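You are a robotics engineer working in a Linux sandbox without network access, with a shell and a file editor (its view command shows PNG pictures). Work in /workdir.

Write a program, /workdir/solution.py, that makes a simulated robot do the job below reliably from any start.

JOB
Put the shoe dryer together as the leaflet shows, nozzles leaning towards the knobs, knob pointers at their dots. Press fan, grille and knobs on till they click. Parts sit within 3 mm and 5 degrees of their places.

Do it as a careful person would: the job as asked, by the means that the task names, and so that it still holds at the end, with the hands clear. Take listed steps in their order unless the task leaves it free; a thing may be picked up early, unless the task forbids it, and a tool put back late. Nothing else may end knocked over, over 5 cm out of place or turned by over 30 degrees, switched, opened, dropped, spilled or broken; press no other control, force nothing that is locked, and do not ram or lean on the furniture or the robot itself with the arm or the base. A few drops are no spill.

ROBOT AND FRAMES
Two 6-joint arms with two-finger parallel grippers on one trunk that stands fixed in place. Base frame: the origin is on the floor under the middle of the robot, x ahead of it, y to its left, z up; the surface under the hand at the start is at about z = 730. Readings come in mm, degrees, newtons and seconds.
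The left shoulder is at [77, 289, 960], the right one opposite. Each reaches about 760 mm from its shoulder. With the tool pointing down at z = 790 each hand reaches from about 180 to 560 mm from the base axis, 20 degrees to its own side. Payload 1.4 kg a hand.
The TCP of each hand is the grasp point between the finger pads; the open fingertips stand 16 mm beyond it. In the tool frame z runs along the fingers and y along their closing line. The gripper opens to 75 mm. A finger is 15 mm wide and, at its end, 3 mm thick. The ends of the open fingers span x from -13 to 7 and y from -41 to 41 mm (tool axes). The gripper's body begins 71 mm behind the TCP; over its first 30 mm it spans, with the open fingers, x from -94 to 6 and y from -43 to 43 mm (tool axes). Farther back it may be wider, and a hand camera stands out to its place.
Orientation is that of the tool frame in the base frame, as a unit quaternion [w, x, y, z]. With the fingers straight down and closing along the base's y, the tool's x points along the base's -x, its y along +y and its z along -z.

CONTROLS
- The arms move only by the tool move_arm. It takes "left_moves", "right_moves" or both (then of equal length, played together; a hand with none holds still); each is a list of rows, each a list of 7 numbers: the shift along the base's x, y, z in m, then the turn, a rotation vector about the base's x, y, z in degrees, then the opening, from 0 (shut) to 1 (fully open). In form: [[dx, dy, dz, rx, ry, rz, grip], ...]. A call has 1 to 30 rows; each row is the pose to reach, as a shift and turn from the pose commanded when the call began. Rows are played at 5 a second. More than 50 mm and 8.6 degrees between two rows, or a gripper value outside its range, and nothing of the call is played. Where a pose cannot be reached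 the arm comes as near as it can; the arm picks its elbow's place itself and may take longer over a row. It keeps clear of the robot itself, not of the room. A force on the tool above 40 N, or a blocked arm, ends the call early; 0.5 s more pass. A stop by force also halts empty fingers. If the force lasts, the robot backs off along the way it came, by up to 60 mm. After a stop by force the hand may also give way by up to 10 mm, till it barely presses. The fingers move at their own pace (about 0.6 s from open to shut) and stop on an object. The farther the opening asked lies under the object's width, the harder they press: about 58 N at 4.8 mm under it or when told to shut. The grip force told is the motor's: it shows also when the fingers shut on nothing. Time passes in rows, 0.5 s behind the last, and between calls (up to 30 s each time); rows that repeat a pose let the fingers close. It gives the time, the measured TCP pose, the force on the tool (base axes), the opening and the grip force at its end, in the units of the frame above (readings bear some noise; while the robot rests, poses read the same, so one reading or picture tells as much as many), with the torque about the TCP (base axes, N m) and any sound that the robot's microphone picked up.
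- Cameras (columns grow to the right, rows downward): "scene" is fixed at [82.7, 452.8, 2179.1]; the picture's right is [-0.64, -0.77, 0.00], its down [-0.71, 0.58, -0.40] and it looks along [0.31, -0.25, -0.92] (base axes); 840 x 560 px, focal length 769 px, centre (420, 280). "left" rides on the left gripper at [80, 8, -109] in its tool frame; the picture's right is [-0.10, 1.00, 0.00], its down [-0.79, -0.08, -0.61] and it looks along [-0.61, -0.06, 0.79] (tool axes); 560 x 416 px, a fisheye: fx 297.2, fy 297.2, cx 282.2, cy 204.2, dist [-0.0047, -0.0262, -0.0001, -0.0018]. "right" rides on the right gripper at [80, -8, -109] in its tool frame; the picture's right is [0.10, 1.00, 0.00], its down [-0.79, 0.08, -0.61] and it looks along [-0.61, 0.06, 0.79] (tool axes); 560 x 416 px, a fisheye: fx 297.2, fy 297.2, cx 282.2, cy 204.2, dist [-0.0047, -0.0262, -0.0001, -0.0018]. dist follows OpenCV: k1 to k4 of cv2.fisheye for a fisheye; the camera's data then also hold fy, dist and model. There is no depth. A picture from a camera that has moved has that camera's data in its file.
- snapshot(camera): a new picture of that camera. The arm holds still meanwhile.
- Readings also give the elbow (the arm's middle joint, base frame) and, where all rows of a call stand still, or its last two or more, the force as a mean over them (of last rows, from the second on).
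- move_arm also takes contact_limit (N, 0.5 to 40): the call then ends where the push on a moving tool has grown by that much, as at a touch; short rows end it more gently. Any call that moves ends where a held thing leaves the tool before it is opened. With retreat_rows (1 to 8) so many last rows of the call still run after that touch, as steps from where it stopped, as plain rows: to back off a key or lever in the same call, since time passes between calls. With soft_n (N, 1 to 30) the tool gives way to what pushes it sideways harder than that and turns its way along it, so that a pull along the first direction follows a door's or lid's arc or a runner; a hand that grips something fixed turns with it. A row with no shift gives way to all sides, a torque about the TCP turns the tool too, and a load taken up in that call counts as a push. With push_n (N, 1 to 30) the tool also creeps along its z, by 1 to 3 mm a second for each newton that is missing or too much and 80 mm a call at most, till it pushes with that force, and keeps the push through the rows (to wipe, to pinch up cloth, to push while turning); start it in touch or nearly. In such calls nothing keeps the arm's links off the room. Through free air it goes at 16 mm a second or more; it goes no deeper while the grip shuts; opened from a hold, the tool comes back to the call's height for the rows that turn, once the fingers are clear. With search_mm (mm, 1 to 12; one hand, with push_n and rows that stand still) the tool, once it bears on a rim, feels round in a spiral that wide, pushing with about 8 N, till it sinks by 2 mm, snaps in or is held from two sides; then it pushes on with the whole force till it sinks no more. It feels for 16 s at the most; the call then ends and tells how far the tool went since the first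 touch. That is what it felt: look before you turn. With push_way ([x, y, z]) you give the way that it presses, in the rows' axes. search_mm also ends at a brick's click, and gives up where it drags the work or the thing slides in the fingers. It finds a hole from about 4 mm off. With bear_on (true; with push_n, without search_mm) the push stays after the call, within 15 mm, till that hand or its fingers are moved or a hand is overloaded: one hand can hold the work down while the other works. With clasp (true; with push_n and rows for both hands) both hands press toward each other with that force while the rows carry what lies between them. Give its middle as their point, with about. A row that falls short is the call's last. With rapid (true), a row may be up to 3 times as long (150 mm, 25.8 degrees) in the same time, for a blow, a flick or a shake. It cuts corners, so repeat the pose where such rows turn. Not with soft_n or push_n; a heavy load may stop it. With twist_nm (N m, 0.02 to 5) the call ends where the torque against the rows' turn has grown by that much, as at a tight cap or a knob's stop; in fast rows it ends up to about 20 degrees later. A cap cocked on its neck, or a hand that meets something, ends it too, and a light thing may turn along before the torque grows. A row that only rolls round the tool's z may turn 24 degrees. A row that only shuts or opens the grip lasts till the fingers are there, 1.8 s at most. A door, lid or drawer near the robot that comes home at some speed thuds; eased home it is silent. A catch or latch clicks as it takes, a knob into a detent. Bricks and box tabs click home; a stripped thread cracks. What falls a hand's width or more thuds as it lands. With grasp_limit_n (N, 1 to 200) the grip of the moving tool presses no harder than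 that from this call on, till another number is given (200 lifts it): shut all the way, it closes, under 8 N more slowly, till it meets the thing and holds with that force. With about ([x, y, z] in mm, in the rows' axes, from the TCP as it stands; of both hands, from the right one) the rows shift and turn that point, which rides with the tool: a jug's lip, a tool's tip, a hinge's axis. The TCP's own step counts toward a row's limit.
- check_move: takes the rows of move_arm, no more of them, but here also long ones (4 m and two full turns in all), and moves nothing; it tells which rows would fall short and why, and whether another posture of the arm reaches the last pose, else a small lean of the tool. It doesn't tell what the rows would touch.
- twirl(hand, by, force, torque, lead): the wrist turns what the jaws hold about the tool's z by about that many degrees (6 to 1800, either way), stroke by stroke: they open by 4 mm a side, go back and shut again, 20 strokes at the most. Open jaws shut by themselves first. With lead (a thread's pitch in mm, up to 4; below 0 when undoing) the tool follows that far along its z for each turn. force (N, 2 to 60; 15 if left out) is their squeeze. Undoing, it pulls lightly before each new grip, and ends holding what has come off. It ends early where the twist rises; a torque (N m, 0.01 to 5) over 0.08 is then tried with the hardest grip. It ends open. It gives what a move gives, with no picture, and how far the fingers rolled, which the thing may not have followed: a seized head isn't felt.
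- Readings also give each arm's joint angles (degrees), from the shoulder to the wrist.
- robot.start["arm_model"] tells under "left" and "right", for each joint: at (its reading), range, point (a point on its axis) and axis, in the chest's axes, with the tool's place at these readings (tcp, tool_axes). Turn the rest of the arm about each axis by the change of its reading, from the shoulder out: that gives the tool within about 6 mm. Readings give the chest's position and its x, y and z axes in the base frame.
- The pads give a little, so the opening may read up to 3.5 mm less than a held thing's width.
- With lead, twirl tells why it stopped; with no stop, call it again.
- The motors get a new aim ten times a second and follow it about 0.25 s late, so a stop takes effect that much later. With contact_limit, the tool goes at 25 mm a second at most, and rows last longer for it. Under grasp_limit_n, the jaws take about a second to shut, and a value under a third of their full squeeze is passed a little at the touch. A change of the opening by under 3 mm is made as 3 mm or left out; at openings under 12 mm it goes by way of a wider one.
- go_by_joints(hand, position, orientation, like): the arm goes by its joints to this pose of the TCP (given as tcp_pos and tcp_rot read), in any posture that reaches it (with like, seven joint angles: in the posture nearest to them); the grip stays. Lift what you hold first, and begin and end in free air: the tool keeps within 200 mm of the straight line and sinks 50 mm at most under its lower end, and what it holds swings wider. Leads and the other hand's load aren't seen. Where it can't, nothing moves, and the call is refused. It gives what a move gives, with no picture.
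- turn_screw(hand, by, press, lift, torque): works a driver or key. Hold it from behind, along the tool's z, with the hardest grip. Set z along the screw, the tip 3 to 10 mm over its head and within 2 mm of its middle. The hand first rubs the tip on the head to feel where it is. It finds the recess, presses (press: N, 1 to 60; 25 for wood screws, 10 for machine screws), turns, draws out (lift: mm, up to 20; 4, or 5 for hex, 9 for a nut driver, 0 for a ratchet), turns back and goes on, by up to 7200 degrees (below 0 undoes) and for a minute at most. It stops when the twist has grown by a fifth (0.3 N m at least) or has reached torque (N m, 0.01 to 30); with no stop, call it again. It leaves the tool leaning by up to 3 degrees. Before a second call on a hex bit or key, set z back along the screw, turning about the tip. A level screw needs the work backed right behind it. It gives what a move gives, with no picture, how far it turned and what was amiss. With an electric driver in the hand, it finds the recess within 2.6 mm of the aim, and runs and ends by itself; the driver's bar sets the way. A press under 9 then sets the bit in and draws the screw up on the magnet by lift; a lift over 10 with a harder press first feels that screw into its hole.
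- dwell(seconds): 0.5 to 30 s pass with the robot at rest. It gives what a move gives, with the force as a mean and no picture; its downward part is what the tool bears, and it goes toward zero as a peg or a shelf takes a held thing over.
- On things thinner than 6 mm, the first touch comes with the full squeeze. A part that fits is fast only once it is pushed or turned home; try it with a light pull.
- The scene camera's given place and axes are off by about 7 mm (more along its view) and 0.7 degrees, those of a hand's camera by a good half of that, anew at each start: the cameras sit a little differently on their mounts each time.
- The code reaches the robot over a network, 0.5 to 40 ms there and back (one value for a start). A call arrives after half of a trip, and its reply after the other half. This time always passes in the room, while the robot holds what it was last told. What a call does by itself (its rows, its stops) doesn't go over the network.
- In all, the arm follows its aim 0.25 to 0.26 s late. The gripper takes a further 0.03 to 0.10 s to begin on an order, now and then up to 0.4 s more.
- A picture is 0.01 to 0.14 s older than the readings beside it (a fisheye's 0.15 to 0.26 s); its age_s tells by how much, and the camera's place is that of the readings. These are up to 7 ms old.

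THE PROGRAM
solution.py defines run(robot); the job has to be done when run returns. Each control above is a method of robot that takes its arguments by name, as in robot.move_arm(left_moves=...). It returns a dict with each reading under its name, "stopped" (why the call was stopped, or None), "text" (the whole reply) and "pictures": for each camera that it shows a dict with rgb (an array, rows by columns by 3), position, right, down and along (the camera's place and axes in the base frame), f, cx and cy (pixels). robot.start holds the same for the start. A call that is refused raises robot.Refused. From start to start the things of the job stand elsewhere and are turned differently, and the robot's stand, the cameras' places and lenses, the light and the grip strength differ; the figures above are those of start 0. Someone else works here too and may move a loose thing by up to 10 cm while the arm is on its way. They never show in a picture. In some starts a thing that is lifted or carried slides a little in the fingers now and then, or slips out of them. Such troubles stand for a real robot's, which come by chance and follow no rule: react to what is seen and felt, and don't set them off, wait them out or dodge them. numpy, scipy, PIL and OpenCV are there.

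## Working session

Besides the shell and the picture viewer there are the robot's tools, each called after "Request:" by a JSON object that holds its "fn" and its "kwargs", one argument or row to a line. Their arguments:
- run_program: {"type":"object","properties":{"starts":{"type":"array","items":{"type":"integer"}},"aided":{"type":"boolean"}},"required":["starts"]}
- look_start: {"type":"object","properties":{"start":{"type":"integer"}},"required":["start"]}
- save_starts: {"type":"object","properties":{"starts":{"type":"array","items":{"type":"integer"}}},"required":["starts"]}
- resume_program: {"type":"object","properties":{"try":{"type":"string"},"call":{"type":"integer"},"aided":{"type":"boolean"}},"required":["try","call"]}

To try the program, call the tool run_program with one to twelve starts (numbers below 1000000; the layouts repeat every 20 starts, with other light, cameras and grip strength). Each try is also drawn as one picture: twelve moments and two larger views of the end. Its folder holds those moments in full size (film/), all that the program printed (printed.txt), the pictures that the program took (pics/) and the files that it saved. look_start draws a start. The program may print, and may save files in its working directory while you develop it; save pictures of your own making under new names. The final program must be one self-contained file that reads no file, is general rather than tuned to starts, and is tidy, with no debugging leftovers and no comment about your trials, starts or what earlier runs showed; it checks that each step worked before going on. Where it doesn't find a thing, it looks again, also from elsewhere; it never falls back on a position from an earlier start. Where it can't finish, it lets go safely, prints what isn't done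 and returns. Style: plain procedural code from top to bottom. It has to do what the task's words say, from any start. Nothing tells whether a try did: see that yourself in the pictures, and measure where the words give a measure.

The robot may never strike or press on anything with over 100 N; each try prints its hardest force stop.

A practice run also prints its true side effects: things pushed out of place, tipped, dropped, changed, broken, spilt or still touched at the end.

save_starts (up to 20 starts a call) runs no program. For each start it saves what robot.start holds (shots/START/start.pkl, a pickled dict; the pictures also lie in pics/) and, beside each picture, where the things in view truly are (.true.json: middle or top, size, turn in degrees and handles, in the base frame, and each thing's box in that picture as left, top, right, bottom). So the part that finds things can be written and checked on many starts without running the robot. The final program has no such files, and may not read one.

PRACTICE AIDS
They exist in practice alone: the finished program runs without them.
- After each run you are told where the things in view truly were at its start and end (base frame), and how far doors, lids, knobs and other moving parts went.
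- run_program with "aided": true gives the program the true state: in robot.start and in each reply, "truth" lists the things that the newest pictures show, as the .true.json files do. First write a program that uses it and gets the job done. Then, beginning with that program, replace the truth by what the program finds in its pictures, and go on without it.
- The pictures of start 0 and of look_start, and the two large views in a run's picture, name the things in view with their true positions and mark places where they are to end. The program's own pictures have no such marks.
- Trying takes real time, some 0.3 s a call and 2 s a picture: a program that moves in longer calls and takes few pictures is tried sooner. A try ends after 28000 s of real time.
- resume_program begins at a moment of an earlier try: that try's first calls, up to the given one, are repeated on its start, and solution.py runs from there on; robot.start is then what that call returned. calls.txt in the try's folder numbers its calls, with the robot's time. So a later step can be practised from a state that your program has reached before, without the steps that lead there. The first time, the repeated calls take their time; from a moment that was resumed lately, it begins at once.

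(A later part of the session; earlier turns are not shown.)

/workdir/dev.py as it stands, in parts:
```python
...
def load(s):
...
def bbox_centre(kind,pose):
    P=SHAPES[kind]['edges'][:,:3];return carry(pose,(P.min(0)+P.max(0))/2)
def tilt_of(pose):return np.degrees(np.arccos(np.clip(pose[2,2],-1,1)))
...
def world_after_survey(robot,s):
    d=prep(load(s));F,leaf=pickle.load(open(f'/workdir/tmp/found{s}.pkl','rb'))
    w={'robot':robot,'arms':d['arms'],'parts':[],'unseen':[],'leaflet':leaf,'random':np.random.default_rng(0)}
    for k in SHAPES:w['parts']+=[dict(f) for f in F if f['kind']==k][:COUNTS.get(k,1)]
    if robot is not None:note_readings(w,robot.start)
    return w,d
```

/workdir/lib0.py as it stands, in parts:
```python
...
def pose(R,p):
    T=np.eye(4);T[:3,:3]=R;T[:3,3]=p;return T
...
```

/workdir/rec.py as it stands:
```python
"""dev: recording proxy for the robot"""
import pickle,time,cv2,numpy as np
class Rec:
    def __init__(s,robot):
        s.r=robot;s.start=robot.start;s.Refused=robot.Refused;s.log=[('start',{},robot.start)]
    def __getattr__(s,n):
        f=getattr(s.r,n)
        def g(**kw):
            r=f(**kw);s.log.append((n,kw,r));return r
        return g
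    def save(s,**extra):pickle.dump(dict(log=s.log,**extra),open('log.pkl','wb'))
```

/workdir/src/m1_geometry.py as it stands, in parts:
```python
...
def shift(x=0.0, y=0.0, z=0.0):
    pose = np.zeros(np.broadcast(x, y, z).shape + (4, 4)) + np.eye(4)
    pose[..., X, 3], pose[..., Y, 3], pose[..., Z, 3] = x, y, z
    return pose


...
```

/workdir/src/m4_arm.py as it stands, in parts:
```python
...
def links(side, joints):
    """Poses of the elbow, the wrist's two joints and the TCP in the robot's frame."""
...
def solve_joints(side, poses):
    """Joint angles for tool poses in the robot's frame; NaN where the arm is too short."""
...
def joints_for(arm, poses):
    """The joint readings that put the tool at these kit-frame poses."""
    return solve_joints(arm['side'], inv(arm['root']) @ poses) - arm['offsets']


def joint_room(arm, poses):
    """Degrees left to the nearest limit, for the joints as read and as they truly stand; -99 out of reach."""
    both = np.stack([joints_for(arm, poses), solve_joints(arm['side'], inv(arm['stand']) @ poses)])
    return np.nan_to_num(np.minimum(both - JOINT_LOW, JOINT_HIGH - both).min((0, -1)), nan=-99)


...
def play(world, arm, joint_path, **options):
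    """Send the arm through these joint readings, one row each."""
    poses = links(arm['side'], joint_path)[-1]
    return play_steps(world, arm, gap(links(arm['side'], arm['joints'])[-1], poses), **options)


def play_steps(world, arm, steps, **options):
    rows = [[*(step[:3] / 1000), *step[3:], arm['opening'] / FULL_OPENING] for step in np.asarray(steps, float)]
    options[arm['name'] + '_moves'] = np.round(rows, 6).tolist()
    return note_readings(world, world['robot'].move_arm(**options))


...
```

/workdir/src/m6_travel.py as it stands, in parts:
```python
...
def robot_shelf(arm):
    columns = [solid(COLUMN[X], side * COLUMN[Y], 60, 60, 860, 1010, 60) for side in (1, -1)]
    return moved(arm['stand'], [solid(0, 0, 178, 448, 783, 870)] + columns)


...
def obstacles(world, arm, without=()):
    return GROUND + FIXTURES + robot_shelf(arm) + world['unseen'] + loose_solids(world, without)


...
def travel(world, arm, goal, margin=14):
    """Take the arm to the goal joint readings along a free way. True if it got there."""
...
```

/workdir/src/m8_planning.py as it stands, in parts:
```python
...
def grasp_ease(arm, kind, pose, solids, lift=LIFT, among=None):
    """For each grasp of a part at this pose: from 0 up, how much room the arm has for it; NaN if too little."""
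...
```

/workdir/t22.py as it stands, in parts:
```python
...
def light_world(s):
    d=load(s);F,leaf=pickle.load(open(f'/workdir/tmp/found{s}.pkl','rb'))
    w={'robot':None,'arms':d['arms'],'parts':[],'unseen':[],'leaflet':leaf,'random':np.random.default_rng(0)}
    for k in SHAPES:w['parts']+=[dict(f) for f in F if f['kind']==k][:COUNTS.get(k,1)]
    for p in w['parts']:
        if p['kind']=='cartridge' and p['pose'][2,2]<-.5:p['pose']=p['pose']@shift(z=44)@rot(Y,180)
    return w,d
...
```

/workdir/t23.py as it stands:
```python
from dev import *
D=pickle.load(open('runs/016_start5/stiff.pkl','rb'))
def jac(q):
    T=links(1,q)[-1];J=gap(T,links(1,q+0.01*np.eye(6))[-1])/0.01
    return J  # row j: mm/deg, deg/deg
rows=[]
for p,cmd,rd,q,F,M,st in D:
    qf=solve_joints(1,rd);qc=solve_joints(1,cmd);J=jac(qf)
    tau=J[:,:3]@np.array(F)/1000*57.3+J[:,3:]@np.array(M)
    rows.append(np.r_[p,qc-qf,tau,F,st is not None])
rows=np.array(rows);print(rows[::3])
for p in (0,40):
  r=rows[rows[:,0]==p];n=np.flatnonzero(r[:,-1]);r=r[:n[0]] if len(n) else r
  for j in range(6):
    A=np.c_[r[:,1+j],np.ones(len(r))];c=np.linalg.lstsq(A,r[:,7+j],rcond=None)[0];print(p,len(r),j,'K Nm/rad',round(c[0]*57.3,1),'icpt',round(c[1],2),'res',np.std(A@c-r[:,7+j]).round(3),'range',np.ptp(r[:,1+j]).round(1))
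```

View /workdir/runs/016_start5/film.png

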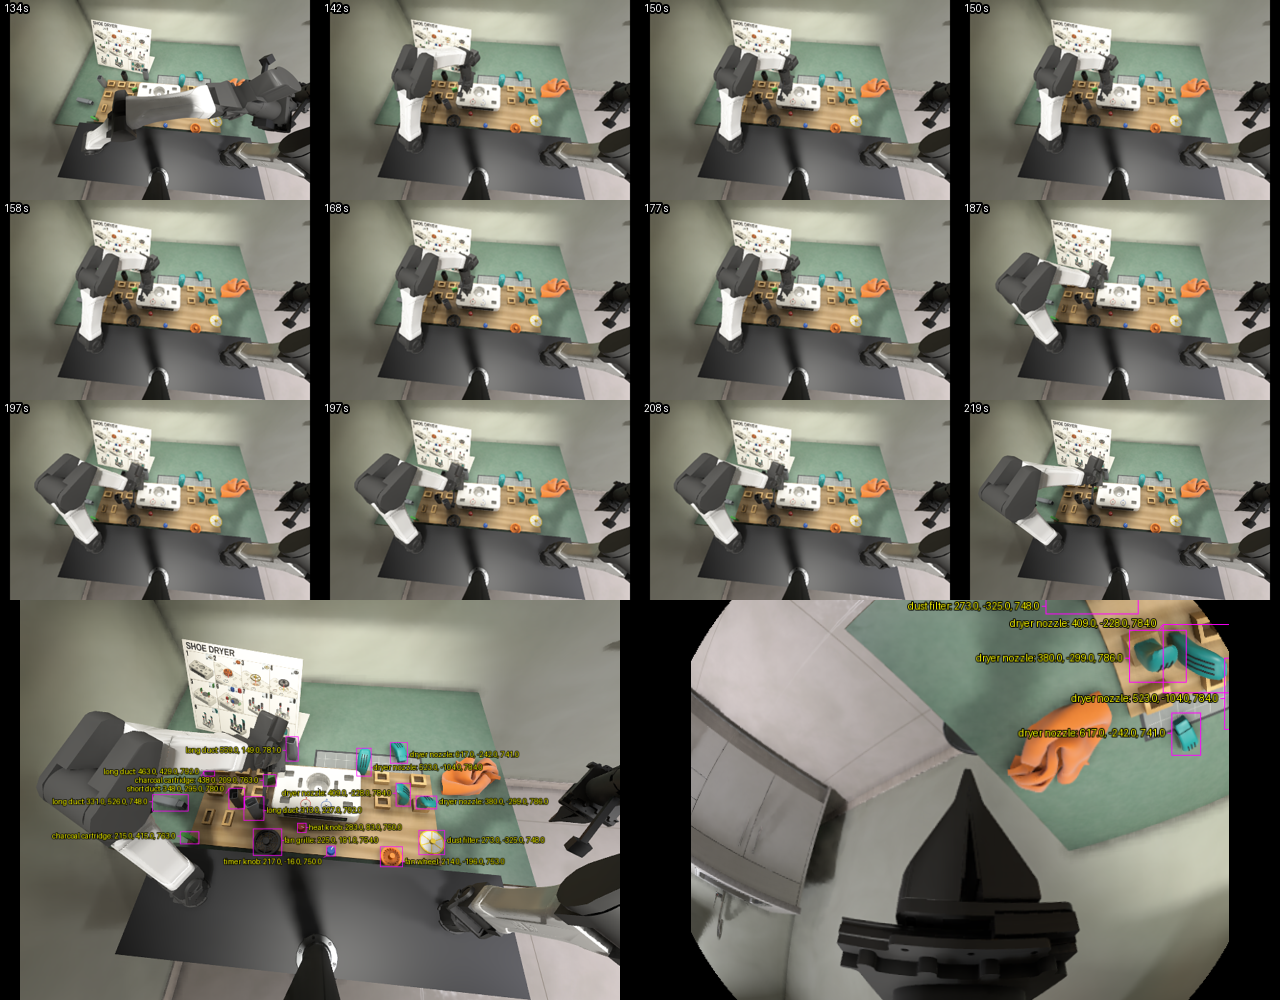

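```bash
cd /workdir && python3 - <<'EOF'
from dev import *
D=pickle.load(open('runs/016_start5/stiff.pkl','rb'))
for k in (0,1,2,3,25,26,27,28):
    p,cmd,rd,q,F,M,st=D[k];print(k,gap(rd,cmd),q,F,M,st)
d=pickle.load(open('runs/013_start5/log.pkl','rb'))
for n,kw,r in d['log'][-14:]:
    if n=='move_arm':print({k:(v if not k.endswith('moves') else v[-1]) for k,v in kw.items()},r['left_tcp_pos'],r['left_ft_force'],r['left_torque'],r['stopped'])
print(d['log'][-5][2]['text'])
EOF
```

```text
0 [-0.46 -0.51 -4.23  0.16 -0.59  0.18] [-27.9  37.8  92.5  48.9  -0.3 -28.8] [-0.2, -1.2, 4.2] [0.04, 0.0, -0.03] None
1 [  2.57   1.43 -11.77   0.29  -1.11  -0.31] [-26.6  37.   94.1  47.1   2.5 -27.5] [0.5, -1.4, 8.1] [0.06, 0.02, -0.01] None
2 [ -6.42   0.33 -14.85   1.01   0.54  -0.48] [-27.5  35.9  95.7  45.5   1.5 -27.8] [0.4, 0.9, 9.3] [0.0, 0.08, 0.0] None
3 [ 0.79  2.81 -4.03  1.31  0.07 -0.17] [-28.5  37.5  92.8  48.8  -1.9 -29.8] [-2.9, 0.9, 2.3] [-0.03, -0.01, -0.01] None
25 [-0.57 -1.83 -4.93 -0.4  -0.03  0.51] [-28.   38.5  91.5  49.8   0.3 -26.3] [0.6, 0.2, 3.3] [0.07, -0.02, -0.01] None
26 [ -3.33   0.62 -19.14   0.33   1.    -1.17] [-24.9  18.2 131.8  -8.9 -15.7 -18.8] [0.5, -0.6, 0.0] [0.0, -0.02, -0.01] stopped in row 3 (left hand): the force on the tool passed its limit at 40 N (the readings are from after the stop); the commanded pose is now the measured one
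27 [ -5.39   0.29 -17.71   0.39   1.02  -1.01] [-25.5  17.7 132.5  -8.2 -18.4 -25.1] [0.6, -0.6, 0.5] [0.0, 0.02, 0.0] None
28 [ -3.25   0.31 -20.01   0.68   1.14  -1.39] [-26.2  18.4 127.   -0.2 -20.2 -23.2] [-0.9, 0.6, -0.6] [0.0, 0.01, -0.03] None
{'left_moves': [0.0, 0.0, -0.004, 0.0, 0.0, 0.0, 0.0]} [400.3, 147.6, 817.0] [0.5, -0.4, 0.5] [-0.01, 0.05, -0.01] None
{'left_moves': [0.0, 0.0, -0.004, 0.0, 0.0, 0.0, 0.0]} [400.4, 147.8, 816.7] [-0.9, 0.9, 3.6] [0.02, 0.03, -0.01] None
{'left_moves': [0.0, 0.0, -0.004, 0.0, 0.0, 0.0, 0.0]} [400.1, 147.5, 816.5] [-1.6, -0.4, 7.1] [-0.01, 0.07, 0.08] None
{'left_moves': [0.0, 0.0, -0.004, 0.0, 0.0, 0.0, 0.0]} [400.2, 147.6, 816.2] [-3.2, 1.5, 9.9] [0.04, 0.11, 0.07] None
{'left_moves': [0.0, 0.0, -0.004, 0.0, 0.0, 0.0, 0.0]} [400.1, 147.4, 816.0] [-3.3, 0.7, 13.5] [-0.02, 0.13, 0.03] None
{'left_moves': [0.0, 0.0, -0.004, 0.0, 0.0, 0.0, 0.0]} [400.2, 147.4, 815.7] [-3.6, 1.2, 15.2] [0.03, 0.12, 0.05] None
{'left_moves': [0.0, 0.0, 0.036, 0.0, 0.0, 0.0, 0.0]} [395.8, 149.5, 825.1] [-0.6, -0.7, -0.4] [0.0, 0.0, 0.01] None
{'contact_limit': 5, 'left_moves': [0.0, 0.0, -0.028, 0.0, 0.0, 0.0, 0.0]} [399.4, 148.1, 817.1] [-0.6, -0.2, 0.0] [0.0, -0.01, 0.0] stopped in row 11 (left hand): the force on the tool changed by as much as was asked; the commanded pose now lies on the row's line, as far along as the tool got
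{'left_moves': [0.0, 0.0, 0.01, 0.0, 0.0, 0.0, 0.0]} [397.8, 149.5, 821.6] [-0.7, -0.2, -1.1] [-0.02, 0.0, 0.0] None
{'push_n': 10, 'push_way': [0, 0, -1], 'left_moves': [0.0, 0.0, 0.0, 0.0, 0.0, 0.0, 0.0]} [401.8, 147.7, 816.1] [-2.2, 0.4, 9.9] [0.04, 0.08, 0.05] None
{'left_moves': [0.0, 0.0, 0.0, 0.0, 0.0, 0.0, 0.0]} [401.8, 147.7, 816.1] [-2.0, 0.4, 9.9] [0.03, 0.12, 0.0] None
{'push_n': 25, 'push_way': [0, 0, -1], 'left_moves': [0.0, 0.0, 0.0, 0.0, 0.0, 0.0, 0.0]} [401.8, 147.3, 814.8] [-5.8, 2.8, 24.6] [0.03, 0.18, -0.01] None
{'left_moves': [0.0, 0.0, 0.0, 0.0, 0.0, 0.0, 0.0]} [401.8, 147.3, 814.8] [-6.4, 1.9, 24.2] [0.05, 0.21, 0.03] None
{'left_moves': [0.0, 0.0, 0.04, 0.0, 0.0, 0.0, 0.0]} [399.9, 148.1, 817.2] [0.1, -0.4, 0.2] [-0.01, -0.06, -0.01] None
time: 224.8
left_tcp_pos: [401.8, 147.7, 816.1]
left_tcp_rot: [0.184, -0.006, 0.983, -0.004]
left_ft_force: [-2.2, 0.4, 9.9]
left_mean force: [-1.41, 0.16, 7.34]
left_torque: [0.04, 0.08, 0.05]
left_gripper_width: 0.0
left_finger_force: 46.2
left_joint angles: [25.0, 23.5, 0.0, 115.4, 21.6, 98.5, 24.3]
left_elbow: [173.0, 247.1, 1201.8]
right_tcp_pos: [265.7, -471.7, 994.1]
right_tcp_rot: [0.122, 0.337, 0.933, -0.042]
right_ft_force: [-0.7, -0.4, -0.2]
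right_mean force: [0.0, -0.06, 0.05]
right_torque: [0.03, -0.03, -0.01]
right_gripper_width: 0.0
right_finger_force: 40.3
right_joint angles: [-39.9, -4.9, 0.0, 105.3, 64.8, 89.8, -0.2]
right_elbow: [58.1, -297.8, 1223.0]
left joints allow a turn about the tool's z of: [150.0, -90.0]
chest position: [-0.2, 0.1, 959.9]
chest axes: [[1.0, 0.0, 0.0002], [0.0, 1.0, 0.0], [-0.0002, 0.0, 1.0]]
head pan, tilt: [6.0, 63.6]
```

```bash
cd /workdir && cat >> t23.py <<'EOF'
EOF
python3 - <<'EOF'
from dev import *
D=pickle.load(open('runs/016_start5/stiff.pkl','rb'))[:26]
def jac(q):
    T=links(1,q)[-1];return gap(T,links(1,q+0.01*np.eye(6))[-1])/0.01
prev=None
for p,cmd,rd,q,F,M,st in D:
    qf=solve_joints(1,rd);qc=solve_joints(1,cmd);J=jac(qf)
    tau=J[:,:3]@np.array(F)/1000*57.3+J[:,3:]@np.array(M)
    print(gap(rd,cmd),'dq',(qc-qf)[1:4],'tau',-tau[1:4],'mv',np.sign(qf-prev)[1:4] if prev is not None else '',F,M[1]);prev=qf
EOF
```

```text
[-0.46 -0.51 -4.23  0.16 -0.59  0.18] dq [-0.03  1.02 -1.44] tau [ 1.52  0.92 -0.07] mv  [-0.2, -1.2, 4.2] 0.0
[  2.57   1.43 -11.77   0.29  -1.11  -0.31] dq [ 0.8   1.45 -3.1 ] tau [ 2.96  1.9  -0.04] mv [-1.  1. -1.] [0.5, -1.4, 8.1] 0.02
[ -6.42   0.33 -14.85   1.01   0.54  -0.48] dq [ 1.3   1.7  -2.05] tau [ 3.19  1.73 -0.33] mv [-1.  1. -1.] [0.4, 0.9, 9.3] 0.08
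[ 0.79  2.81 -4.03  1.31  0.07 -0.17] dq [ 0.87 -0.44  0.25] tau [ 0.4  -0.59 -0.78] mv [ 1. -1.  1.] [-2.9, 0.9, 2.3] -0.01
[  1.57  -0.33 -18.63   0.06  -0.77  -0.2 ] dq [ 1.7   1.73 -4.09] tau [ 4.17  2.34 -0.37] mv [-1.  1. -1.] [-0.2, -1.2, 11.9] 0.03
[-2.97  0.16 -5.74  0.57  0.45 -0.06] dq [ 0.64  0.44 -0.41] tau [ 0.91  0.42 -0.16] mv [ 1. -1.  1.] [-0.1, 0.4, 2.7] 0.0
[ -1.7    0.8  -18.12   0.99  -0.31   0.43] dq [ 1.7   1.72 -3.16] tau [ 4.1  1.9 -0.7] mv [-1.  1. -1.] [-0.8, 1.1, 12.2] 0.06
[ 2.1   0.83 -9.74  0.5  -0.25 -0.06] dq [ 1.24  0.2  -1.46] tau [ 1.9   0.52 -0.65] mv [ 1. -1.  1.] [-1.4, 1.1, 6.0] -0.05
[  3.76   1.63 -15.57   0.42  -1.13  -0.34] dq [ 1.42  1.31 -3.54] tau [ 3.65  2.01 -0.32] mv [-1.  1. -1.] [-0.1, -0.5, 10.3] -0.04
[ -3.31   1.57 -10.48   1.     0.06  -0.59] dq [ 0.86  1.25 -1.58] tau [ 2.42  1.42 -0.17] mv [-1.  1. -1.] [0.7, 0.5, 6.9] 0.07
[-1.25 -2.82 -5.03 -0.7   0.57  0.09] dq [ 0.73  0.13 -0.69] tau [ 1.13  0.5  -0.22] mv [ 1. -1.  1.] [-0.7, -0.5, 3.4] -0.01
[ 3.21  1.65 -9.12  0.03 -1.01 -0.04] dq [ 0.58  1.16 -2.61] tau [2.01 1.37 0.04] mv [-1.  1. -1.] [0.5, -1.4, 5.4] 0.01
[  1.87  -1.37 -11.57   0.16  -0.69  -0.44] dq [ 1.1   0.76 -2.39] tau [ 1.83  0.5  -0.68] mv [ 1. -1.  1.] [-1.0, 1.4, 5.8] -0.02
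[ -2.33   3.39 -14.9    1.32  -0.08   0.13] dq [ 1.27  1.62 -2.3 ] tau [ 3.46  1.94 -0.23] mv [-1.  1. -1.] [0.3, -0.1, 9.4] -0.09
[ -1.47  -2.19 -14.25  -0.28   0.37   0.33] dq [ 1.56  0.97 -2.33] tau [ 2.91  1.72 -0.11] mv [-1.  1. -1.] [1.0, 0.6, 7.8] -0.09
[-2.11  5.25 -4.11  1.38 -0.04 -0.63] dq [ 0.1   0.91 -0.41] tau [ 1.27  0.66 -0.17] mv [-1.  1. -1.] [-0.3, -0.4, 3.7] 0.04
[  0.21   2.38 -17.31   0.7   -0.6   -0.11] dq [ 1.48  1.86 -3.55] tau [ 3.65  1.95 -0.39] mv [-1.  1. -1.] [0.2, 0.9, 10.6] 0.05
[ 0.07  1.36 -7.83  0.32  0.28 -0.24] dq [ 1.05  0.21 -0.86] tau [ 0.65 -0.1  -0.52] mv [ 1. -1.  1.] [-1.7, 0.1, 2.6] 0.04
[ -2.28   2.55 -12.9    1.06  -0.11   0.03] dq [ 1.05  1.5  -2.13] tau [3.46 2.29 0.03] mv [-1.  1. -1.] [1.5, -0.4, 9.3] 0.04
[ -1.47   0.19 -17.94   0.39   0.47   0.1 ] dq [ 2.09  1.   -2.51] tau [ 3.02  1.13 -0.76] mv [ 1. -1.  1.] [-1.6, 0.6, 9.2] -0.06
[  1.59   3.28 -18.33   1.27  -0.88  -0.66] dq [ 1.69  1.57 -3.44] tau [ 3.6   1.9  -0.39] mv [-1. -1.  1.] [-0.1, -0.1, 10.1] -0.06
[-0.75 -1.32 -5.77 -0.05 -0.49  0.04] dq [ 0.14  1.12 -1.72] tau [ 1.31  0.81 -0.03] mv [-1.  1.  1.] [1.1, 1.2, 3.5] -0.01
[-3.43 -1.64 -8.29 -0.12  0.72  0.24] dq [ 0.89  0.7  -1.01] tau [ 1.57  0.6  -0.35] mv [ 1. -1.  1.] [-0.3, 1.4, 4.6] -0.08
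[  1.08   1.69 -12.22   0.73  -0.61  -0.29] dq [ 1.09  1.04 -2.36] tau [ 2.67  1.5  -0.19] mv [-1.  1. -1.] [0.5, 0.4, 7.4] -0.05
[ 0.83  1.   -4.26  0.67 -0.82 -0.45] dq [ 0.11  0.76 -1.27] tau [ 1.25  0.61 -0.17] mv [-1. -1.  1.] [-0.7, -0.8, 3.6] -0.01
[-0.57 -1.83 -4.93 -0.4  -0.03  0.51] dq [ 0.35  0.65 -1.22] tau [ 1.21  0.76 -0.04] mv [-1.  1.  1.] [0.6, 0.2, 3.3] -0.02
```

```bash
cd /workdir && cat > solution.py <<'EOF'
import sys
sys.path.insert(0,'/workdir')
from dev import *
from rec import Rec
K=np.array([80,80,80,10,10,10.])
def jac(q):
    T=links(1,q)[-1];return gap(T,links(1,q+0.01*np.eye(6))[-1])/0.01
def run(robot):
    r=Rec(robot);w,d=world_after_survey(r,5);L,R=w['arms'];rg=np.random.default_rng(0);D=[]
    for yaw,pitch,roll,at in ((-25,45,0,(-20,75)),(-25,30,30,(-20,75)),(-25,10,0,(-20,75))):
        T=shift(*at,0)@rot(Z,yaw)@rot(X,roll)@rot(Y,-pitch)@DOWN@shift(z=-16);T=shift(z=4)@T
        travel(w,L,joints_for(L,shift(z=30)@T))
        play(w,L,[joints_for(L,shift(z=15)@T)]*2)
        rep=play_steps(w,L,[[0,0,-k*3,0,0,0] for k in range(1,11)],contact_limit=4)
        q0=solve_joints(1,L['read']);cmd=L['read'].copy();J=jac(q0)
        for F in (2,4,6,8,10,12,14,16,12,8,4,0):
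            tau=(J[:,2]*-F*57.3/1000)+J[:,3:]@np.cross(L['read'][:3,2]*.016,[0,0,-F])
            goal=links(1,q0+np.degrees(tau/K))[-1]
            st=gap(cmd,goal);rep=play_steps(w,L,[st*.5,st,st,st,st,st]);cmd=goal
            D.append((pitch,F,q0,cmd,L['read'].copy(),rep['left_ft_force'],rep['left_torque'],rep['stopped']))
            if rep['stopped']:break
        st=np.r_[0,0,30,0,0,0];play_steps(w,L,[st*.3,st*.6,st,st])
    pickle.dump(D,open('stiff.pkl','wb'))
EOF
cat > t23.py <<'EOF'
from dev import *
D=pickle.load(open(sorted(glob.glob('runs/*/stiff.pkl'))[-1],'rb'))
def jac(q):
    T=links(1,q)[-1];return gap(T,links(1,q+0.01*np.eye(6))[-1])/0.01
for p,F0,q0,cmd,rd,F,M,st in D:
    qf=solve_joints(1,rd);qc=solve_joints(1,cmd);J=jac(qf)
    tau=-(J[:,:3]@np.array(F)/1000*57.3+J[:,3:]@np.array(M))
    print(p,F0,'moved',gap(links(1,q0)[-1],rd).round(1),'dq',(qc-qf).round(1),'tau',tau,F,st)
EOF
```

```text
(no output)
```

Request:
{"fn": "resume_program", "kwargs": {
  "try": "runs/011_start5",
  "call": 79,
  "aided": true
}}

```text
start 5: the program ran to its end; ended at 221 s after 48 calls; force stops 0; side effects: none; picture: runs/017_start5/film.png
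truly, at the start (base frame, mm): long duct middle [463.0, 429.0, 792.0], turned 0.0 degrees; dryer nozzle middle [523.0, -104.0, 784.0], turned 86.0 degrees; long duct middle [313.0, 227.0, 792.0], turned -56.0 degrees; dryer nozzle middle [617.0, -242.0, 741.0], turned 105.0 degrees; long duct middle [559.0, 149.0, 781.0], turned 81.0 degrees; dryer nozzle middle [409.0, -228.0, 784.0], turned 172.0 degrees; long duct middle [331.0, 526.0, 748.0], turned -116.0 degrees; dryer nozzle middle [379.0, -299.0, 786.0], turned -90.0 degrees; short duct middle [348.0, 295.0, 780.0], turned -167.0 degrees; charcoal cartridge middle [215.0, 415.0, 763.0], turned 162.0 degrees; short duct middle [541.0, 301.0, 769.0], turned -6.0 degrees; charcoal cartridge middle [438.0, 209.0, 763.0], turned -155.0 degrees; dust filter middle [273.0, -325.0, 748.0], turned 172.0 degrees; heat knob middle [283.0, 83.0, 750.0], turned 160.0 degrees; timer knob middle [217.0, -16.0, 750.0], turned -119.0 degrees; fan wheel middle [214.0, -196.0, 753.0], turned 21.0 degrees
truly, at the end (base frame, mm): long duct middle [463.0, 429.0, 792.0], turned 1.0 degrees; dryer nozzle middle [523.0, -104.0, 784.0], turned 86.0 degrees; long duct middle [313.0, 227.0, 792.0], turned -56.0 degrees; dryer nozzle middle [617.0, -242.0, 741.0], turned 105.0 degrees; dryer nozzle middle [409.0, -228.0, 784.0], turned 172.0 degrees; dryer nozzle middle [379.0, -299.0, 786.0], turned -90.0 degrees; short duct middle [348.0, 295.0, 780.0], turned -167.0 degrees; charcoal cartridge middle [215.0, 415.0, 763.0], turned 162.0 degrees; short duct middle [541.0, 301.0, 769.0], turned -6.0 degrees; charcoal cartridge middle [438.0, 209.0, 763.0], turned -155.0 degrees; dust filter middle [273.0, -325.0, 748.0], turned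 173.0 degrees; heat knob middle [283.0, 83.0, 750.0], turned 160.0 degrees; timer knob middle [217.0, -16.0, 750.0], turned -119.0 degrees; fan wheel middle [214.0, -196.0, 753.0], turned 21.0 degrees; fan grille middle [225.0, 181.0, 754.0], turned 178.0 degrees; dryer base middle [398.0, 41.0, 775.0], turned -90.0 degrees
```

```bash
cd /workdir && python3 t23.py
```

```text
45 2 moved [ 0.5  0.2 -0.3 -0.1 -0.1  0.2] dq [-0.   0.4  0.4  2.2  0.2  0.2] tau [ 0.19  1.49  1.04  0.55 -0.04  0.02] [-0.9, -0.1, 4.6] None
45 4 moved [ 0.8 -0.4 -0.9  0.  -0.3  0. ] dq [ 0.1  0.6  0.8  4.4  0.4 -0. ] tau [ 0.03  2.83  2.39  1.23  0.04 -0.01] [0.1, -0.1, 8.1] None
45 6 moved [ 1.7 -1.  -1.4 -0.2 -0.2  0.1] dq [-0.   0.8  1.4  6.4  0.3  0.1] tau [-0.18  2.88  2.22  1.2   0.16 -0.02] [-0.3, 0.7, 8.3] None
45 8 moved [ 1.8 -1.3 -2.6 -0.2 -0.4 -0.1] dq [ 0.   1.   1.7  8.9  0.4 -0. ] tau [0.07 3.32 2.42 1.32 0.05 0.02] [-1.1, 0.4, 9.8] None
45 10 moved [ 1.4 -1.  -3.2  0.1 -0.2 -0.2] dq [ 0.   1.5  2.3 10.4  0.4 -0.2] tau [ 0.4   4.73  3.99  2.1  -0.08  0.06] [-0.3, -1.1, 13.3] None
45 12 moved [ 1.2 -1.4 -3.7  0.1 -0.2  0. ] dq [ 0.2  1.9  2.7 12.4  0.8  0.1] tau [-0.21  4.94  4.04  2.15  0.22 -0.02] [0.2, 0.5, 14.0] None
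45 14 moved [ 1.8 -1.4 -4.8 -0.  -0.1 -0. ] dq [ 0.1  2.   3.2 14.6  0.7  0.1] tau [-0.03  5.83  4.46  2.45  0.12  0.05] [-1.0, 0.6, 16.7] None
45 16 moved [ 1.8 -1.4 -4.8 -0.  -0.1 -0. ] dq [ 0.1  2.5  3.6 16.5  0.8  0.1] tau [0.13 5.78 4.55 2.46 0.08 0.04] [-0.8, 0.0, 16.5] None
45 12 moved [ 3.1 -2.7 -3.4 -0.1 -0.3  0.1] dq [ 0.2  1.5  3.1 12.6  0.8  0.2] tau [0.06 3.96 3.09 1.69 0.05 0.03] [-0.6, 0.2, 11.2] None
45 8 moved [ 5.1 -3.1 -1.5 -0.5 -0.9  0.1] dq [0.1 0.6 2.1 9.6 0.5 0.1] tau [0.07 3.07 2.07 1.14 0.06 0.01] [-1.5, 0.6, 9.3] None
45 4 moved [ 5.1 -3.6 -0.7 -0.6 -1.3  0.1] dq [ 0.2 -0.3  1.   6.4  0.6  0.1] tau [-0.18  1.48  1.16  0.62  0.11 -0.02] [0.1, 0.5, 4.3] None
45 0 moved [ 6.1 -4.1  0.  -0.8 -1.5  0.2] dq [ 0.2 -1.4  0.2  2.9  0.4  0.1] tau [ 0.19  0.18 -0.06  0.   -0.07 -0.  ] [-0.9, 0.0, 0.7] None
30 2 moved [-0.5 -0.  -0.3 -0.2 -0.   0.3] dq [0.  0.5 0.3 0.5 1.1 0.1] tau [-0.23  0.6   0.21 -0.03  0.27 -0.08] [-0.1, 0.9, 2.0] None
30 4 moved [-0.5 -0.1 -0.7 -0.1  0.1  0.1] dq [ 0.   0.9  0.6  1.   2.1 -0.3] tau [-0.27  1.43  0.88  0.13  0.5  -0.12] [0.3, 0.7, 4.4] None
30 6 moved [-0.8 -0.3 -1.2 -0.2  0.3  0. ] dq [-0.   1.3  1.   1.5  2.9 -0.6] tau [ 0.15  2.04  1.55  0.37  0.5  -0.13] [0.2, -0.6, 5.9] None
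30 8 moved [-1.3 -0.6 -1.5 -0.2  0.5 -0.1] dq [ 0.   1.8  1.3  2.   3.9 -0.9] tau [-0.1   2.38  1.76  0.38  0.7  -0.19] [0.7, -0.1, 7.0] None
30 10 moved [-1.2 -0.3 -1.9 -0.2  0.4 -0. ] dq [-0.   2.3  1.6  2.6  4.9 -1. ] tau [ 0.06  3.44  2.23  0.37  0.93 -0.24] [-0.4, 0.1, 10.5] None
30 12 moved [-1.5 -0.4 -2.5 -0.2  0.4 -0. ] dq [ 0.   2.7  1.8  3.2  6.  -1.2] tau [-0.16  3.75  2.53  0.46  1.09 -0.26] [0.3, 0.3, 11.3] None
30 14 moved [-2.  -0.7 -2.8 -0.1  0.6 -0.2] dq [ 0.1  3.1  2.2  3.7  7.  -1.6] tau [ 0.05  4.39  3.08  0.61  1.19 -0.33] [0.3, -0.3, 13.1] None
30 16 moved [-2.3 -0.7 -3.2 -0.1  0.8 -0.1] dq [ 0.1  3.5  2.7  3.9  8.  -1.7] tau [ 0.25  5.17  3.89  0.9   1.3  -0.32] [0.7, -1.3, 15.0] None
30 12 moved [-1.5 -0.3 -2.3 -0.1  0.5  0. ] dq [ 0.   2.6  2.   2.9  6.1 -1.2] tau [-0.14  3.82  2.67  0.53  1.11 -0.29] [0.6, 0.1, 11.4] None
30 8 moved [-1.3 -0.3 -1.4 -0.   0.4  0.1] dq [ 0.1  1.7  1.4  1.8  4.1 -0.7] tau [ 0.03  2.38  1.73  0.37  0.64 -0.16] [0.3, -0.3, 7.0] None
30 4 moved [-0.7  0.1 -0.9 -0.  -0.   0.1] dq [ 0.1  0.9  0.5  1.2  2.2 -0.3] tau [ 0.17  1.34  0.87  0.17  0.34 -0.07] [-0.5, -0.2, 4.0] None
30 0 moved [ 0.   0.7  0.2  0.  -0.2  0.5] dq [ 0.  -0.  -0.  -0.1  0.4  0.5] tau [ 0.13  0.06  0.04  0.   -0.05  0.03] [-0.3, -0.3, 0.2] None
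10 2 moved [-0.3 -0.1 -0.2 -0.  -0.   0. ] dq [ 0.   0.5  0.2  0.1 -0.   0. ] tau [ 0.19  0.56  0.41  0.06 -0.05  0.04] [-0.1, -0.6, 1.5] None
10 4 moved [-0.1  0.1 -0.4  0.2  0.4  0. ] dq [-0.   0.6  1.2 -0.5 -0.1  0. ] tau [-0.04  1.45  1.    0.06  0.05 -0.01] [0.4, -0.1, 4.1] None
10 6 moved [-0.3  0.3 -0.8  0.1  0.3  0. ] dq [-0.1  1.2  1.2 -0.1 -0.2 -0. ] tau [ 0.1   2.14  1.6   0.22 -0.03  0.  ] [0.7, -0.7, 5.8] None
10 8 moved [-0.4  0.5 -1.   0.2  0.4  0. ] dq [-0.1  1.6  1.6 -0.2 -0.1 -0. ] tau [ 0.14  3.27  2.28  0.19 -0.05  0.02] [0.6, -0.8, 9.1] None
10 10 moved [-0.5  0.5 -1.2  0.1  0.5  0. ] dq [-0.1  2.2  1.8 -0.1 -0.3 -0. ] tau [-0.09  3.69  2.8   0.42  0.03 -0.01] [1.7, -0.7, 9.9] None
10 12 moved [-0.6  0.3 -1.1 -0.   0.4 -0.1] dq [-0.1  2.8  2.   0.2 -0.4 -0.2] tau [-0.24  4.19  3.18  0.41  0.11 -0.03] [2.2, -0.5, 11.5] None
10 14 moved [-0.7  0.5 -1.4  0.1  0.3 -0. ] dq [-0.1  3.3  2.3  0.3 -0.3 -0. ] tau [ 0.05  4.74  3.25  0.23 -0.05  0.01] [0.9, -0.7, 13.3] None
10 16 moved [-1.   0.2 -1.6  0.1  0.4 -0.1] dq [-0.   3.7  2.7  0.2 -0.3 -0.1] tau [ 0.34  5.08  2.83 -0.32 -0.21  0.02] [-1.4, -0.2, 15.2] None
10 12 moved [-0.5  0.3 -1.1  0.2  0.7 -0.1] dq [-0.1  2.5  2.5 -0.4 -0.4 -0.1] tau [-0.29  4.14  2.68  0.06  0.1  -0.05] [0.8, 0.5, 11.8] None
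10 8 moved [-0.3  0.4 -0.7 -0.   0.4 -0.1] dq [-0.1  1.8  1.4 -0.  -0.3 -0.2] tau [ 0.31  2.61  1.6  -0.04 -0.16  0.05] [-0.5, -0.7, 7.6] None
10 4 moved [-0.4 -0.1 -0.3  0.1  0.4 -0.1] dq [-0.   0.7  1.1 -0.4 -0.2 -0.1] tau [-0.03  1.49  0.85 -0.07 -0.03  0.  ] [-0.2, 0.2, 4.4] None
10 0 moved [ 0.   0.2  0.2 -0.2  0.3 -0. ] dq [-0.2 -0.1  0.2 -0.2 -0.3 -0.1] tau [ 0.45  0.12  0.24  0.15 -0.19  0.03] [-0.1, -1.3, 0.1] None
```

```bash
cd /workdir
cat > t24.py <<'EOF'
from t22 import *
for s in map(int,sys.argv[1:]):
    w,d=light_world(s)
    for p in w['parts']:
        kind=p['kind'];pose=p['pose'];T=GRASPS[kind];out=[]
        e=[grasp_ease(a,kind,pose,obstacles(w,a,[p])) for a in w['arms']]
        if max(np.nanmax(np.r_[0,x]) for x in e)>0.25:continue
        for a in w['arms']:
            n=lambda sol:int(np.sum(grasp_ease(a,kind,pose,sol)>0))
            tools=pose@T['poses'];down=tools[:,2,2]<0.1
            out.append((a['name'][0],int(np.sum((joint_room(a,tools)>3)&down)),n(GROUND),n(GROUND+robot_shelf(a)),n(GROUND+robot_shelf(a)+FIXTURES),n(GROUND+robot_shelf(a)+FIXTURES+w['leaflet']),n(obstacles(w,a,[p]))))
        c=bbox_centre(kind,pose)
        print(s,kind,'q%.2f'%p['quality'],'kit',c.round(),'rob',(c+d['origin'])[:2].round(),'T%.0f'%tilt_of(pose),'z',pose[:3,2].round(1),'x',pose[:3,0].round(1),out)
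EOF
(OMP_NUM_THREADS=1 python3 t24.py 0 1 2 3 4 5 6 7 8 9 > tmp/a.txt & OMP_NUM_THREADS=1 python3 t24.py 10 11 12 13 14 15 16 17 18 19 > tmp/b.txt; wait); cat tmp/a.txt tmp/b.txt
```

```text
0 long duct q0.79 kit [217. 118. -51.] rob [716. 109.] T89 z [1. 0. 0.] x [ 0. -1. -0.] [('l', 0, 0, 0, 0, 0, 0), ('r', 0, 0, 0, 0, 0, 0)]
0 long duct q0.78 kit [204.  65. -56.] rob [703.  56.] T90 z [ 0.9 -0.5 -0. ] x [-0. -0.  1.] [('l', 0, 0, 0, 0, 0, 0), ('r', 0, 0, 0, 0, 0, 0)]
0 nozzle q1.09 kit [ 202. -226.  -50.] rob [ 701. -235.] T87 z [1.  0.2 0.1] x [ 0.2 -1.   0. ] [('l', 0, 0, 0, 0, 0, 0), ('r', 8, 0, 0, 0, 0, 0)]
1 nozzle q1.08 kit [ -54. -214.  -47.] rob [ 395. -173.] T69 z [-0.3  0.9  0.4] x [ 0.1 -0.3  0.9] [('l', 55, 17, 17, 0, 0, 0), ('r', 132, 105, 105, 0, 0, 0)]
1 nozzle q1.01 kit [ 178. -288.  -26.] rob [ 627. -247.] T1 z [-0.  0.  1.] x [-0.2  1.  -0. ] [('l', 0, 0, 0, 0, 0, 0), ('r', 12, 0, 0, 0, 0, 0)]
2 heat knob q1.17 kit [-186.   54.  -50.] rob [213.  -5.] T1 z [0. 0. 1.] x [ 0.2  1.  -0. ] [('l', 150, 129, 15, 3, 3, 0), ('r', 145, 134, 16, 2, 2, 0)]
2 long duct q0.76 kit [175.  89. -55.] rob [574.  30.] T90 z [ 0.6 -0.8 -0. ] x [ 0. -0.  1.] [('l', 19, 0, 0, 0, 0, 0), ('r', 72, 0, 0, 0, 0, 0)]
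2 nozzle q0.98 kit [ 200. -221.  -45.] rob [ 599. -280.] T123 z [ 0.8  0.  -0.5] x [-0.5 -0.  -0.8] [('l', 0, 0, 0, 0, 0, 0), ('r', 0, 0, 0, 0, 0, 0)]
3 fan wheel q0.96 kit [ 171. -195.  -56.] rob [ 670. -204.] T1 z [-0. -0.  1.] x [-0.9 -0.3 -0. ] [('l', 0, 0, 0, 0, 0, 0), ('r', 10, 10, 10, 7, 7, 0)]
3 timer knob q1.08 kit [-208.  -57.  -57.] rob [291. -66.] T91 z [-1.   0.2 -0. ] x [-0.2 -1.  -0.1] [('l', 30, 0, 0, 0, 0, 0), ('r', 68, 0, 0, 0, 0, 0)]
3 long duct q0.88 kit [165. 318. -51.] rob [664. 309.] T94 z [ 0.7  0.7 -0.1] x [-0.1 -0.  -1. ] [('l', 60, 0, 0, 0, 0, 0), ('r', 0, 0, 0, 0, 0, 0)]
3 nozzle q0.88 kit [ 119. -286.  -15.] rob [ 618. -295.] T1 z [-0.  0.  1.] x [-0.1  1.  -0. ] [('l', 0, 0, 0, 0, 0, 0), ('r', 10, 0, 0, 0, 0, 0)]
4 heat knob q1.14 kit [-218.   83.  -56.] rob [231. 124.] T87 z [-1.   0.1  0.1] x [-0.1 -0.7 -0.7] [('l', 78, 2, 0, 0, 0, 0), ('r', 63, 2, 0, 0, 0, 0)]
4 long duct q0.93 kit [211.  28. -52.] rob [660.  69.] T90 z [1.  0.1 0. ] x [ 0.1 -1.   0. ] [('l', 12, 0, 0, 0, 0, 0), ('r', 0, 0, 0, 0, 0, 0)]
4 long duct q0.75 kit [157. 390. -14.] rob [606. 431.] T172 z [ 0.1  0.  -1. ] x [-1.   0.  -0.1] [('l', 6, 0, 0, 0, 0, 0), ('r', 0, 0, 0, 0, 0, 0)]
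5 fan wheel q0.63 kit [-185. -237.  -46.] rob [ 214. -196.] T0 z [-0. -0.  1.] x [0.1 1.  0. ] [('l', 96, 66, 0, 0, 0, 0), ('r', 112, 92, 0, 0, 0, 0)]
6 long duct q0.78 kit [ 81. 476. -51.] rob [580. 467.] T90 z [-0.4  0.9 -0. ] x [0.9 0.4 0.1] [('l', 25, 0, 0, 0, 0, 0), ('r', 0, 0, 0, 0, 0, 0)]
6 short duct q0.82 kit [160.  43. -30.] rob [659.  34.] T0 z [ 0. -0.  1.] x [ 0.6 -0.8 -0. ] [('l', 60, 17, 17, 0, 0, 0), ('r', 54, 11, 11, 0, 0, 0)]
6 nozzle q1.04 kit [ 149. -326.  -25.] rob [ 648. -335.] T1 z [-0. -0.  1.] x [-0. -1. -0.] [('l', 0, 0, 0, 0, 0, 0), ('r', 12, 0, 0, 0, 0, 0)]
6 nozzle q1.02 kit [ 163. -212.  -25.] rob [ 662. -221.] T1 z [ 0. -0.  1.] x [ 0.8 -0.6 -0. ] [('l', 0, 0, 0, 0, 0, 0), ('r', 49, 7, 7, 0, 0, 0)]
7 short duct q1.03 kit [194.  34. -52.] rob [643. 125.] T91 z [ 1.  0. -0.] x [-0.  1.  0.] [('l', 18, 0, 0, 0, 0, 0), ('r', 0, 0, 0, 0, 0, 0)]
8 short duct q0.97 kit [205.  35. -56.] rob [604.  76.] T90 z [ 0.9 -0.4 -0. ] x [ 0.  0. -1.] [('l', 0, 0, 0, 0, 0, 0), ('r', 65, 0, 0, 0, 0, 0)]
8 nozzle q0.55 kit [ 115. -319.  -36.] rob [ 514. -278.] T53 z [-0.6 -0.5  0.6] x [ 0.6 -0.8  0.1] [('l', 3, 0, 0, 0, 0, 0), ('r', 98, 19, 19, 0, 0, 0)]
9 long duct q0.83 kit [197. 419. -52.] rob [696. 510.] T90 z [ 0.6  0.8 -0. ] x [-0.8  0.6 -0. ] [('l', 16, 0, 0, 0, 0, 0), ('r', 0, 0, 0, 0, 0, 0)]
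9 nozzle q0.98 kit [ 192. -225.  -58.] rob [ 691. -134.] T68 z [0.9 0.2 0.4] x [-0.4 -0.1  0.9] [('l', 0, 0, 0, 0, 0, 0), ('r', 8, 5, 5, 4, 4, 0)]
9 nozzle q0.95 kit [  79. -366.  -13.] rob [ 578. -275.] T6 z [-0.  -0.1  1. ] x [-0.1 -1.  -0.1] [('l', 0, 0, 0, 0, 0, 0), ('r', 57, 0, 0, 0, 0, 0)]
10 fan wheel q1.02 kit [-204. -153.  -47.] rob [ 245. -112.] T19 z [-0.3 -0.   0.9] x [ 0.1 -1.   0. ] [('l', 127, 122, 0, 0, 0, 0), ('r', 121, 111, 0, 0, 0, 0)]
10 long duct q0.86 kit [177. 358. -53.] rob [626. 399.] T86 z [1.  0.1 0.1] x [-0.1 -0.1  1. ] [('l', 0, 0, 0, 0, 0, 0), ('r', 0, 0, 0, 0, 0, 0)]
10 short duct q1.06 kit [208. 178. -52.] rob [657. 219.] T91 z [ 1.   0.1 -0. ] x [-0.1  1.   0. ] [('l', 6, 0, 0, 0, 0, 0), ('r', 0, 0, 0, 0, 0, 0)]
10 nozzle q0.91 kit [  15. -171.  -47.] rob [ 464. -130.] T68 z [ 0.9 -0.   0.4] x [-0.4  0.   0.9] [('l', 21, 8, 8, 0, 0, 0), ('r', 40, 38, 38, 0, 0, 0)]
11 long duct q0.84 kit [204. 153. -55.] rob [653. 144.] T90 z [ 1.  -0.1  0. ] x [-0. -0.  1.] [('l', 4, 0, 0, 0, 0, 0), ('r', 0, 0, 0, 0, 0, 0)]
11 nozzle q0.92 kit [ 182. -123.  -57.] rob [ 631. -132.] T68 z [ 0.9 -0.3  0.4] x [-0.3  0.2  0.9] [('l', 0, 0, 0, 0, 0, 0), ('r', 23, 8, 8, 0, 0, 0)]
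12 long duct q0.80 kit [171.  45. -18.] rob [720. -14.] T0 z [ 0. -0.  1.] x [ 0.9 -0.5 -0. ] [('l', 36, 6, 6, 0, 0, 0), ('r', 0, 0, 0, 0, 0, 0)]
12 short duct q0.85 kit [205. 226. -56.] rob [754. 167.] T90 z [ 0.7 -0.7  0. ] x [-0. -0.  1.] [('l', 0, 0, 0, 0, 0, 0), ('r', 0, 0, 0, 0, 0, 0)]
12 short duct q0.83 kit [187.  98. -56.] rob [736.  39.] T90 z [ 1.  -0.2  0. ] x [-0. -0.  1.] [('l', 0, 0, 0, 0, 0, 0), ('r', 0, 0, 0, 0, 0, 0)]
12 nozzle q0.92 kit [ 174. -190.  -25.] rob [ 723. -249.] T1 z [-0.  0.  1.] x [-1.   0.1 -0. ] [('l', 0, 0, 0, 0, 0, 0), ('r', 33, 8, 8, 4, 4, 0)]
12 nozzle q0.87 kit [ 246. -319.  -44.] rob [ 795. -378.] T123 z [ 0.7 -0.5 -0.5] x [-0.5  0.3 -0.8] [('l', 0, 0, 0, 0, 0, 0), ('r', 0, 0, 0, 0, 0, 0)]
13 long duct q0.85 kit [179. 302. -57.] rob [628. 293.] T90 z [ 0.9 -0.4 -0. ] x [-0.  -0.1  1. ] [('l', 9, 0, 0, 0, 0, 0), ('r', 0, 0, 0, 0, 0, 0)]
14 long duct q0.89 kit [174. 300. -40.] rob [673. 341.] T74 z [1.  0.1 0.3] x [ 0.  -1.   0.2] [('l', 0, 0, 0, 0, 0, 0), ('r', 0, 0, 0, 0, 0, 0)]
14 short duct q1.05 kit [162. 118. -46.] rob [661. 159.] T77 z [ 1.  -0.1  0.2] x [ 0.1  1.  -0. ] [('l', 0, 0, 0, 0, 0, 0), ('r', 0, 0, 0, 0, 0, 0)]
14 nozzle q1.08 kit [ 164. -299.  -26.] rob [ 663. -258.] T1 z [-0.  0.  1.] x [-0.5  0.9 -0. ] [('l', 0, 0, 0, 0, 0, 0), ('r', 22, 0, 0, 0, 0, 0)]
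14 nozzle q1.01 kit [ 148. -137.  -26.] rob [647. -96.] T1 z [-0. -0.  1.] x [-0.3 -1.  -0. ] [('l', 14, 0, 0, 0, 0, 0), ('r', 37, 1, 1, 1, 1, 0)]
15 short duct q0.90 kit [178. 223. -51.] rob [627. 164.] T91 z [ 1.  -0.2 -0. ] x [0.2 1.  0. ] [('l', 0, 0, 0, 0, 0, 0), ('r', 0, 0, 0, 0, 0, 0)]
15 nozzle q0.97 kit [ 149. -382.  -26.] rob [ 598. -441.] T1 z [0. 0. 1.] x [ 0.1  1.  -0. ] [('l', 0, 0, 0, 0, 0, 0), ('r', 10, 0, 0, 0, 0, 0)]
16 timer knob q1.04 kit [-216.   -4.  -57.] rob [233.  37.] T89 z [-1.   0.1  0. ] x [-0.   0.1 -1. ] [('l', 73, 1, 0, 0, 0, 0), ('r', 76, 1, 0, 0, 0, 0)]
16 long duct q0.57 kit [175. 155. -44.] rob [624. 196.] T75 z [ 1.  -0.   0.3] x [ 0.3 -0.1 -1. ] [('l', 6, 5, 5, 5, 5, 0), ('r', 0, 0, 0, 0, 0, 0)]
16 nozzle q0.91 kit [  41. -249.  -39.] rob [ 490. -208.] T87 z [0.7 0.7 0.1] x [ 0.7 -0.7  0. ] [('l', 91, 0, 0, 0, 0, 0), ('r', 20, 14, 14, 14, 14, 0)]
17 fan wheel q0.92 kit [140. -93. -49.] rob [589. -52.] T15 z [ 0.3 -0.   1. ] x [-0.9 -0.3  0.2] [('l', 0, 0, 0, 0, 0, 0), ('r', 2, 0, 0, 0, 0, 0)]
17 cartridge q1.06 kit [-117.  433.  -63.] rob [332. 474.] T86 z [ 0.  -1.   0.1] x [-1. -0. -0.] [('l', 64, 8, 8, 7, 7, 0), ('r', 0, 0, 0, 0, 0, 0)]
18 short duct q0.87 kit [178. 265. -55.] rob [577. 256.] T90 z [ 1.  -0.3 -0. ] x [-0.  0. -1.] [('l', 12, 6, 6, 6, 5, 0), ('r', 0, 0, 0, 0, 0, 0)]
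19 long duct q0.83 kit [171.  70. -36.] rob [670.  61.] T68 z [0.9 0.  0.4] x [ 0.   1.  -0.1] [('l', 0, 0, 0, 0, 0, 0), ('r', 0, 0, 0, 0, 0, 0)]
```

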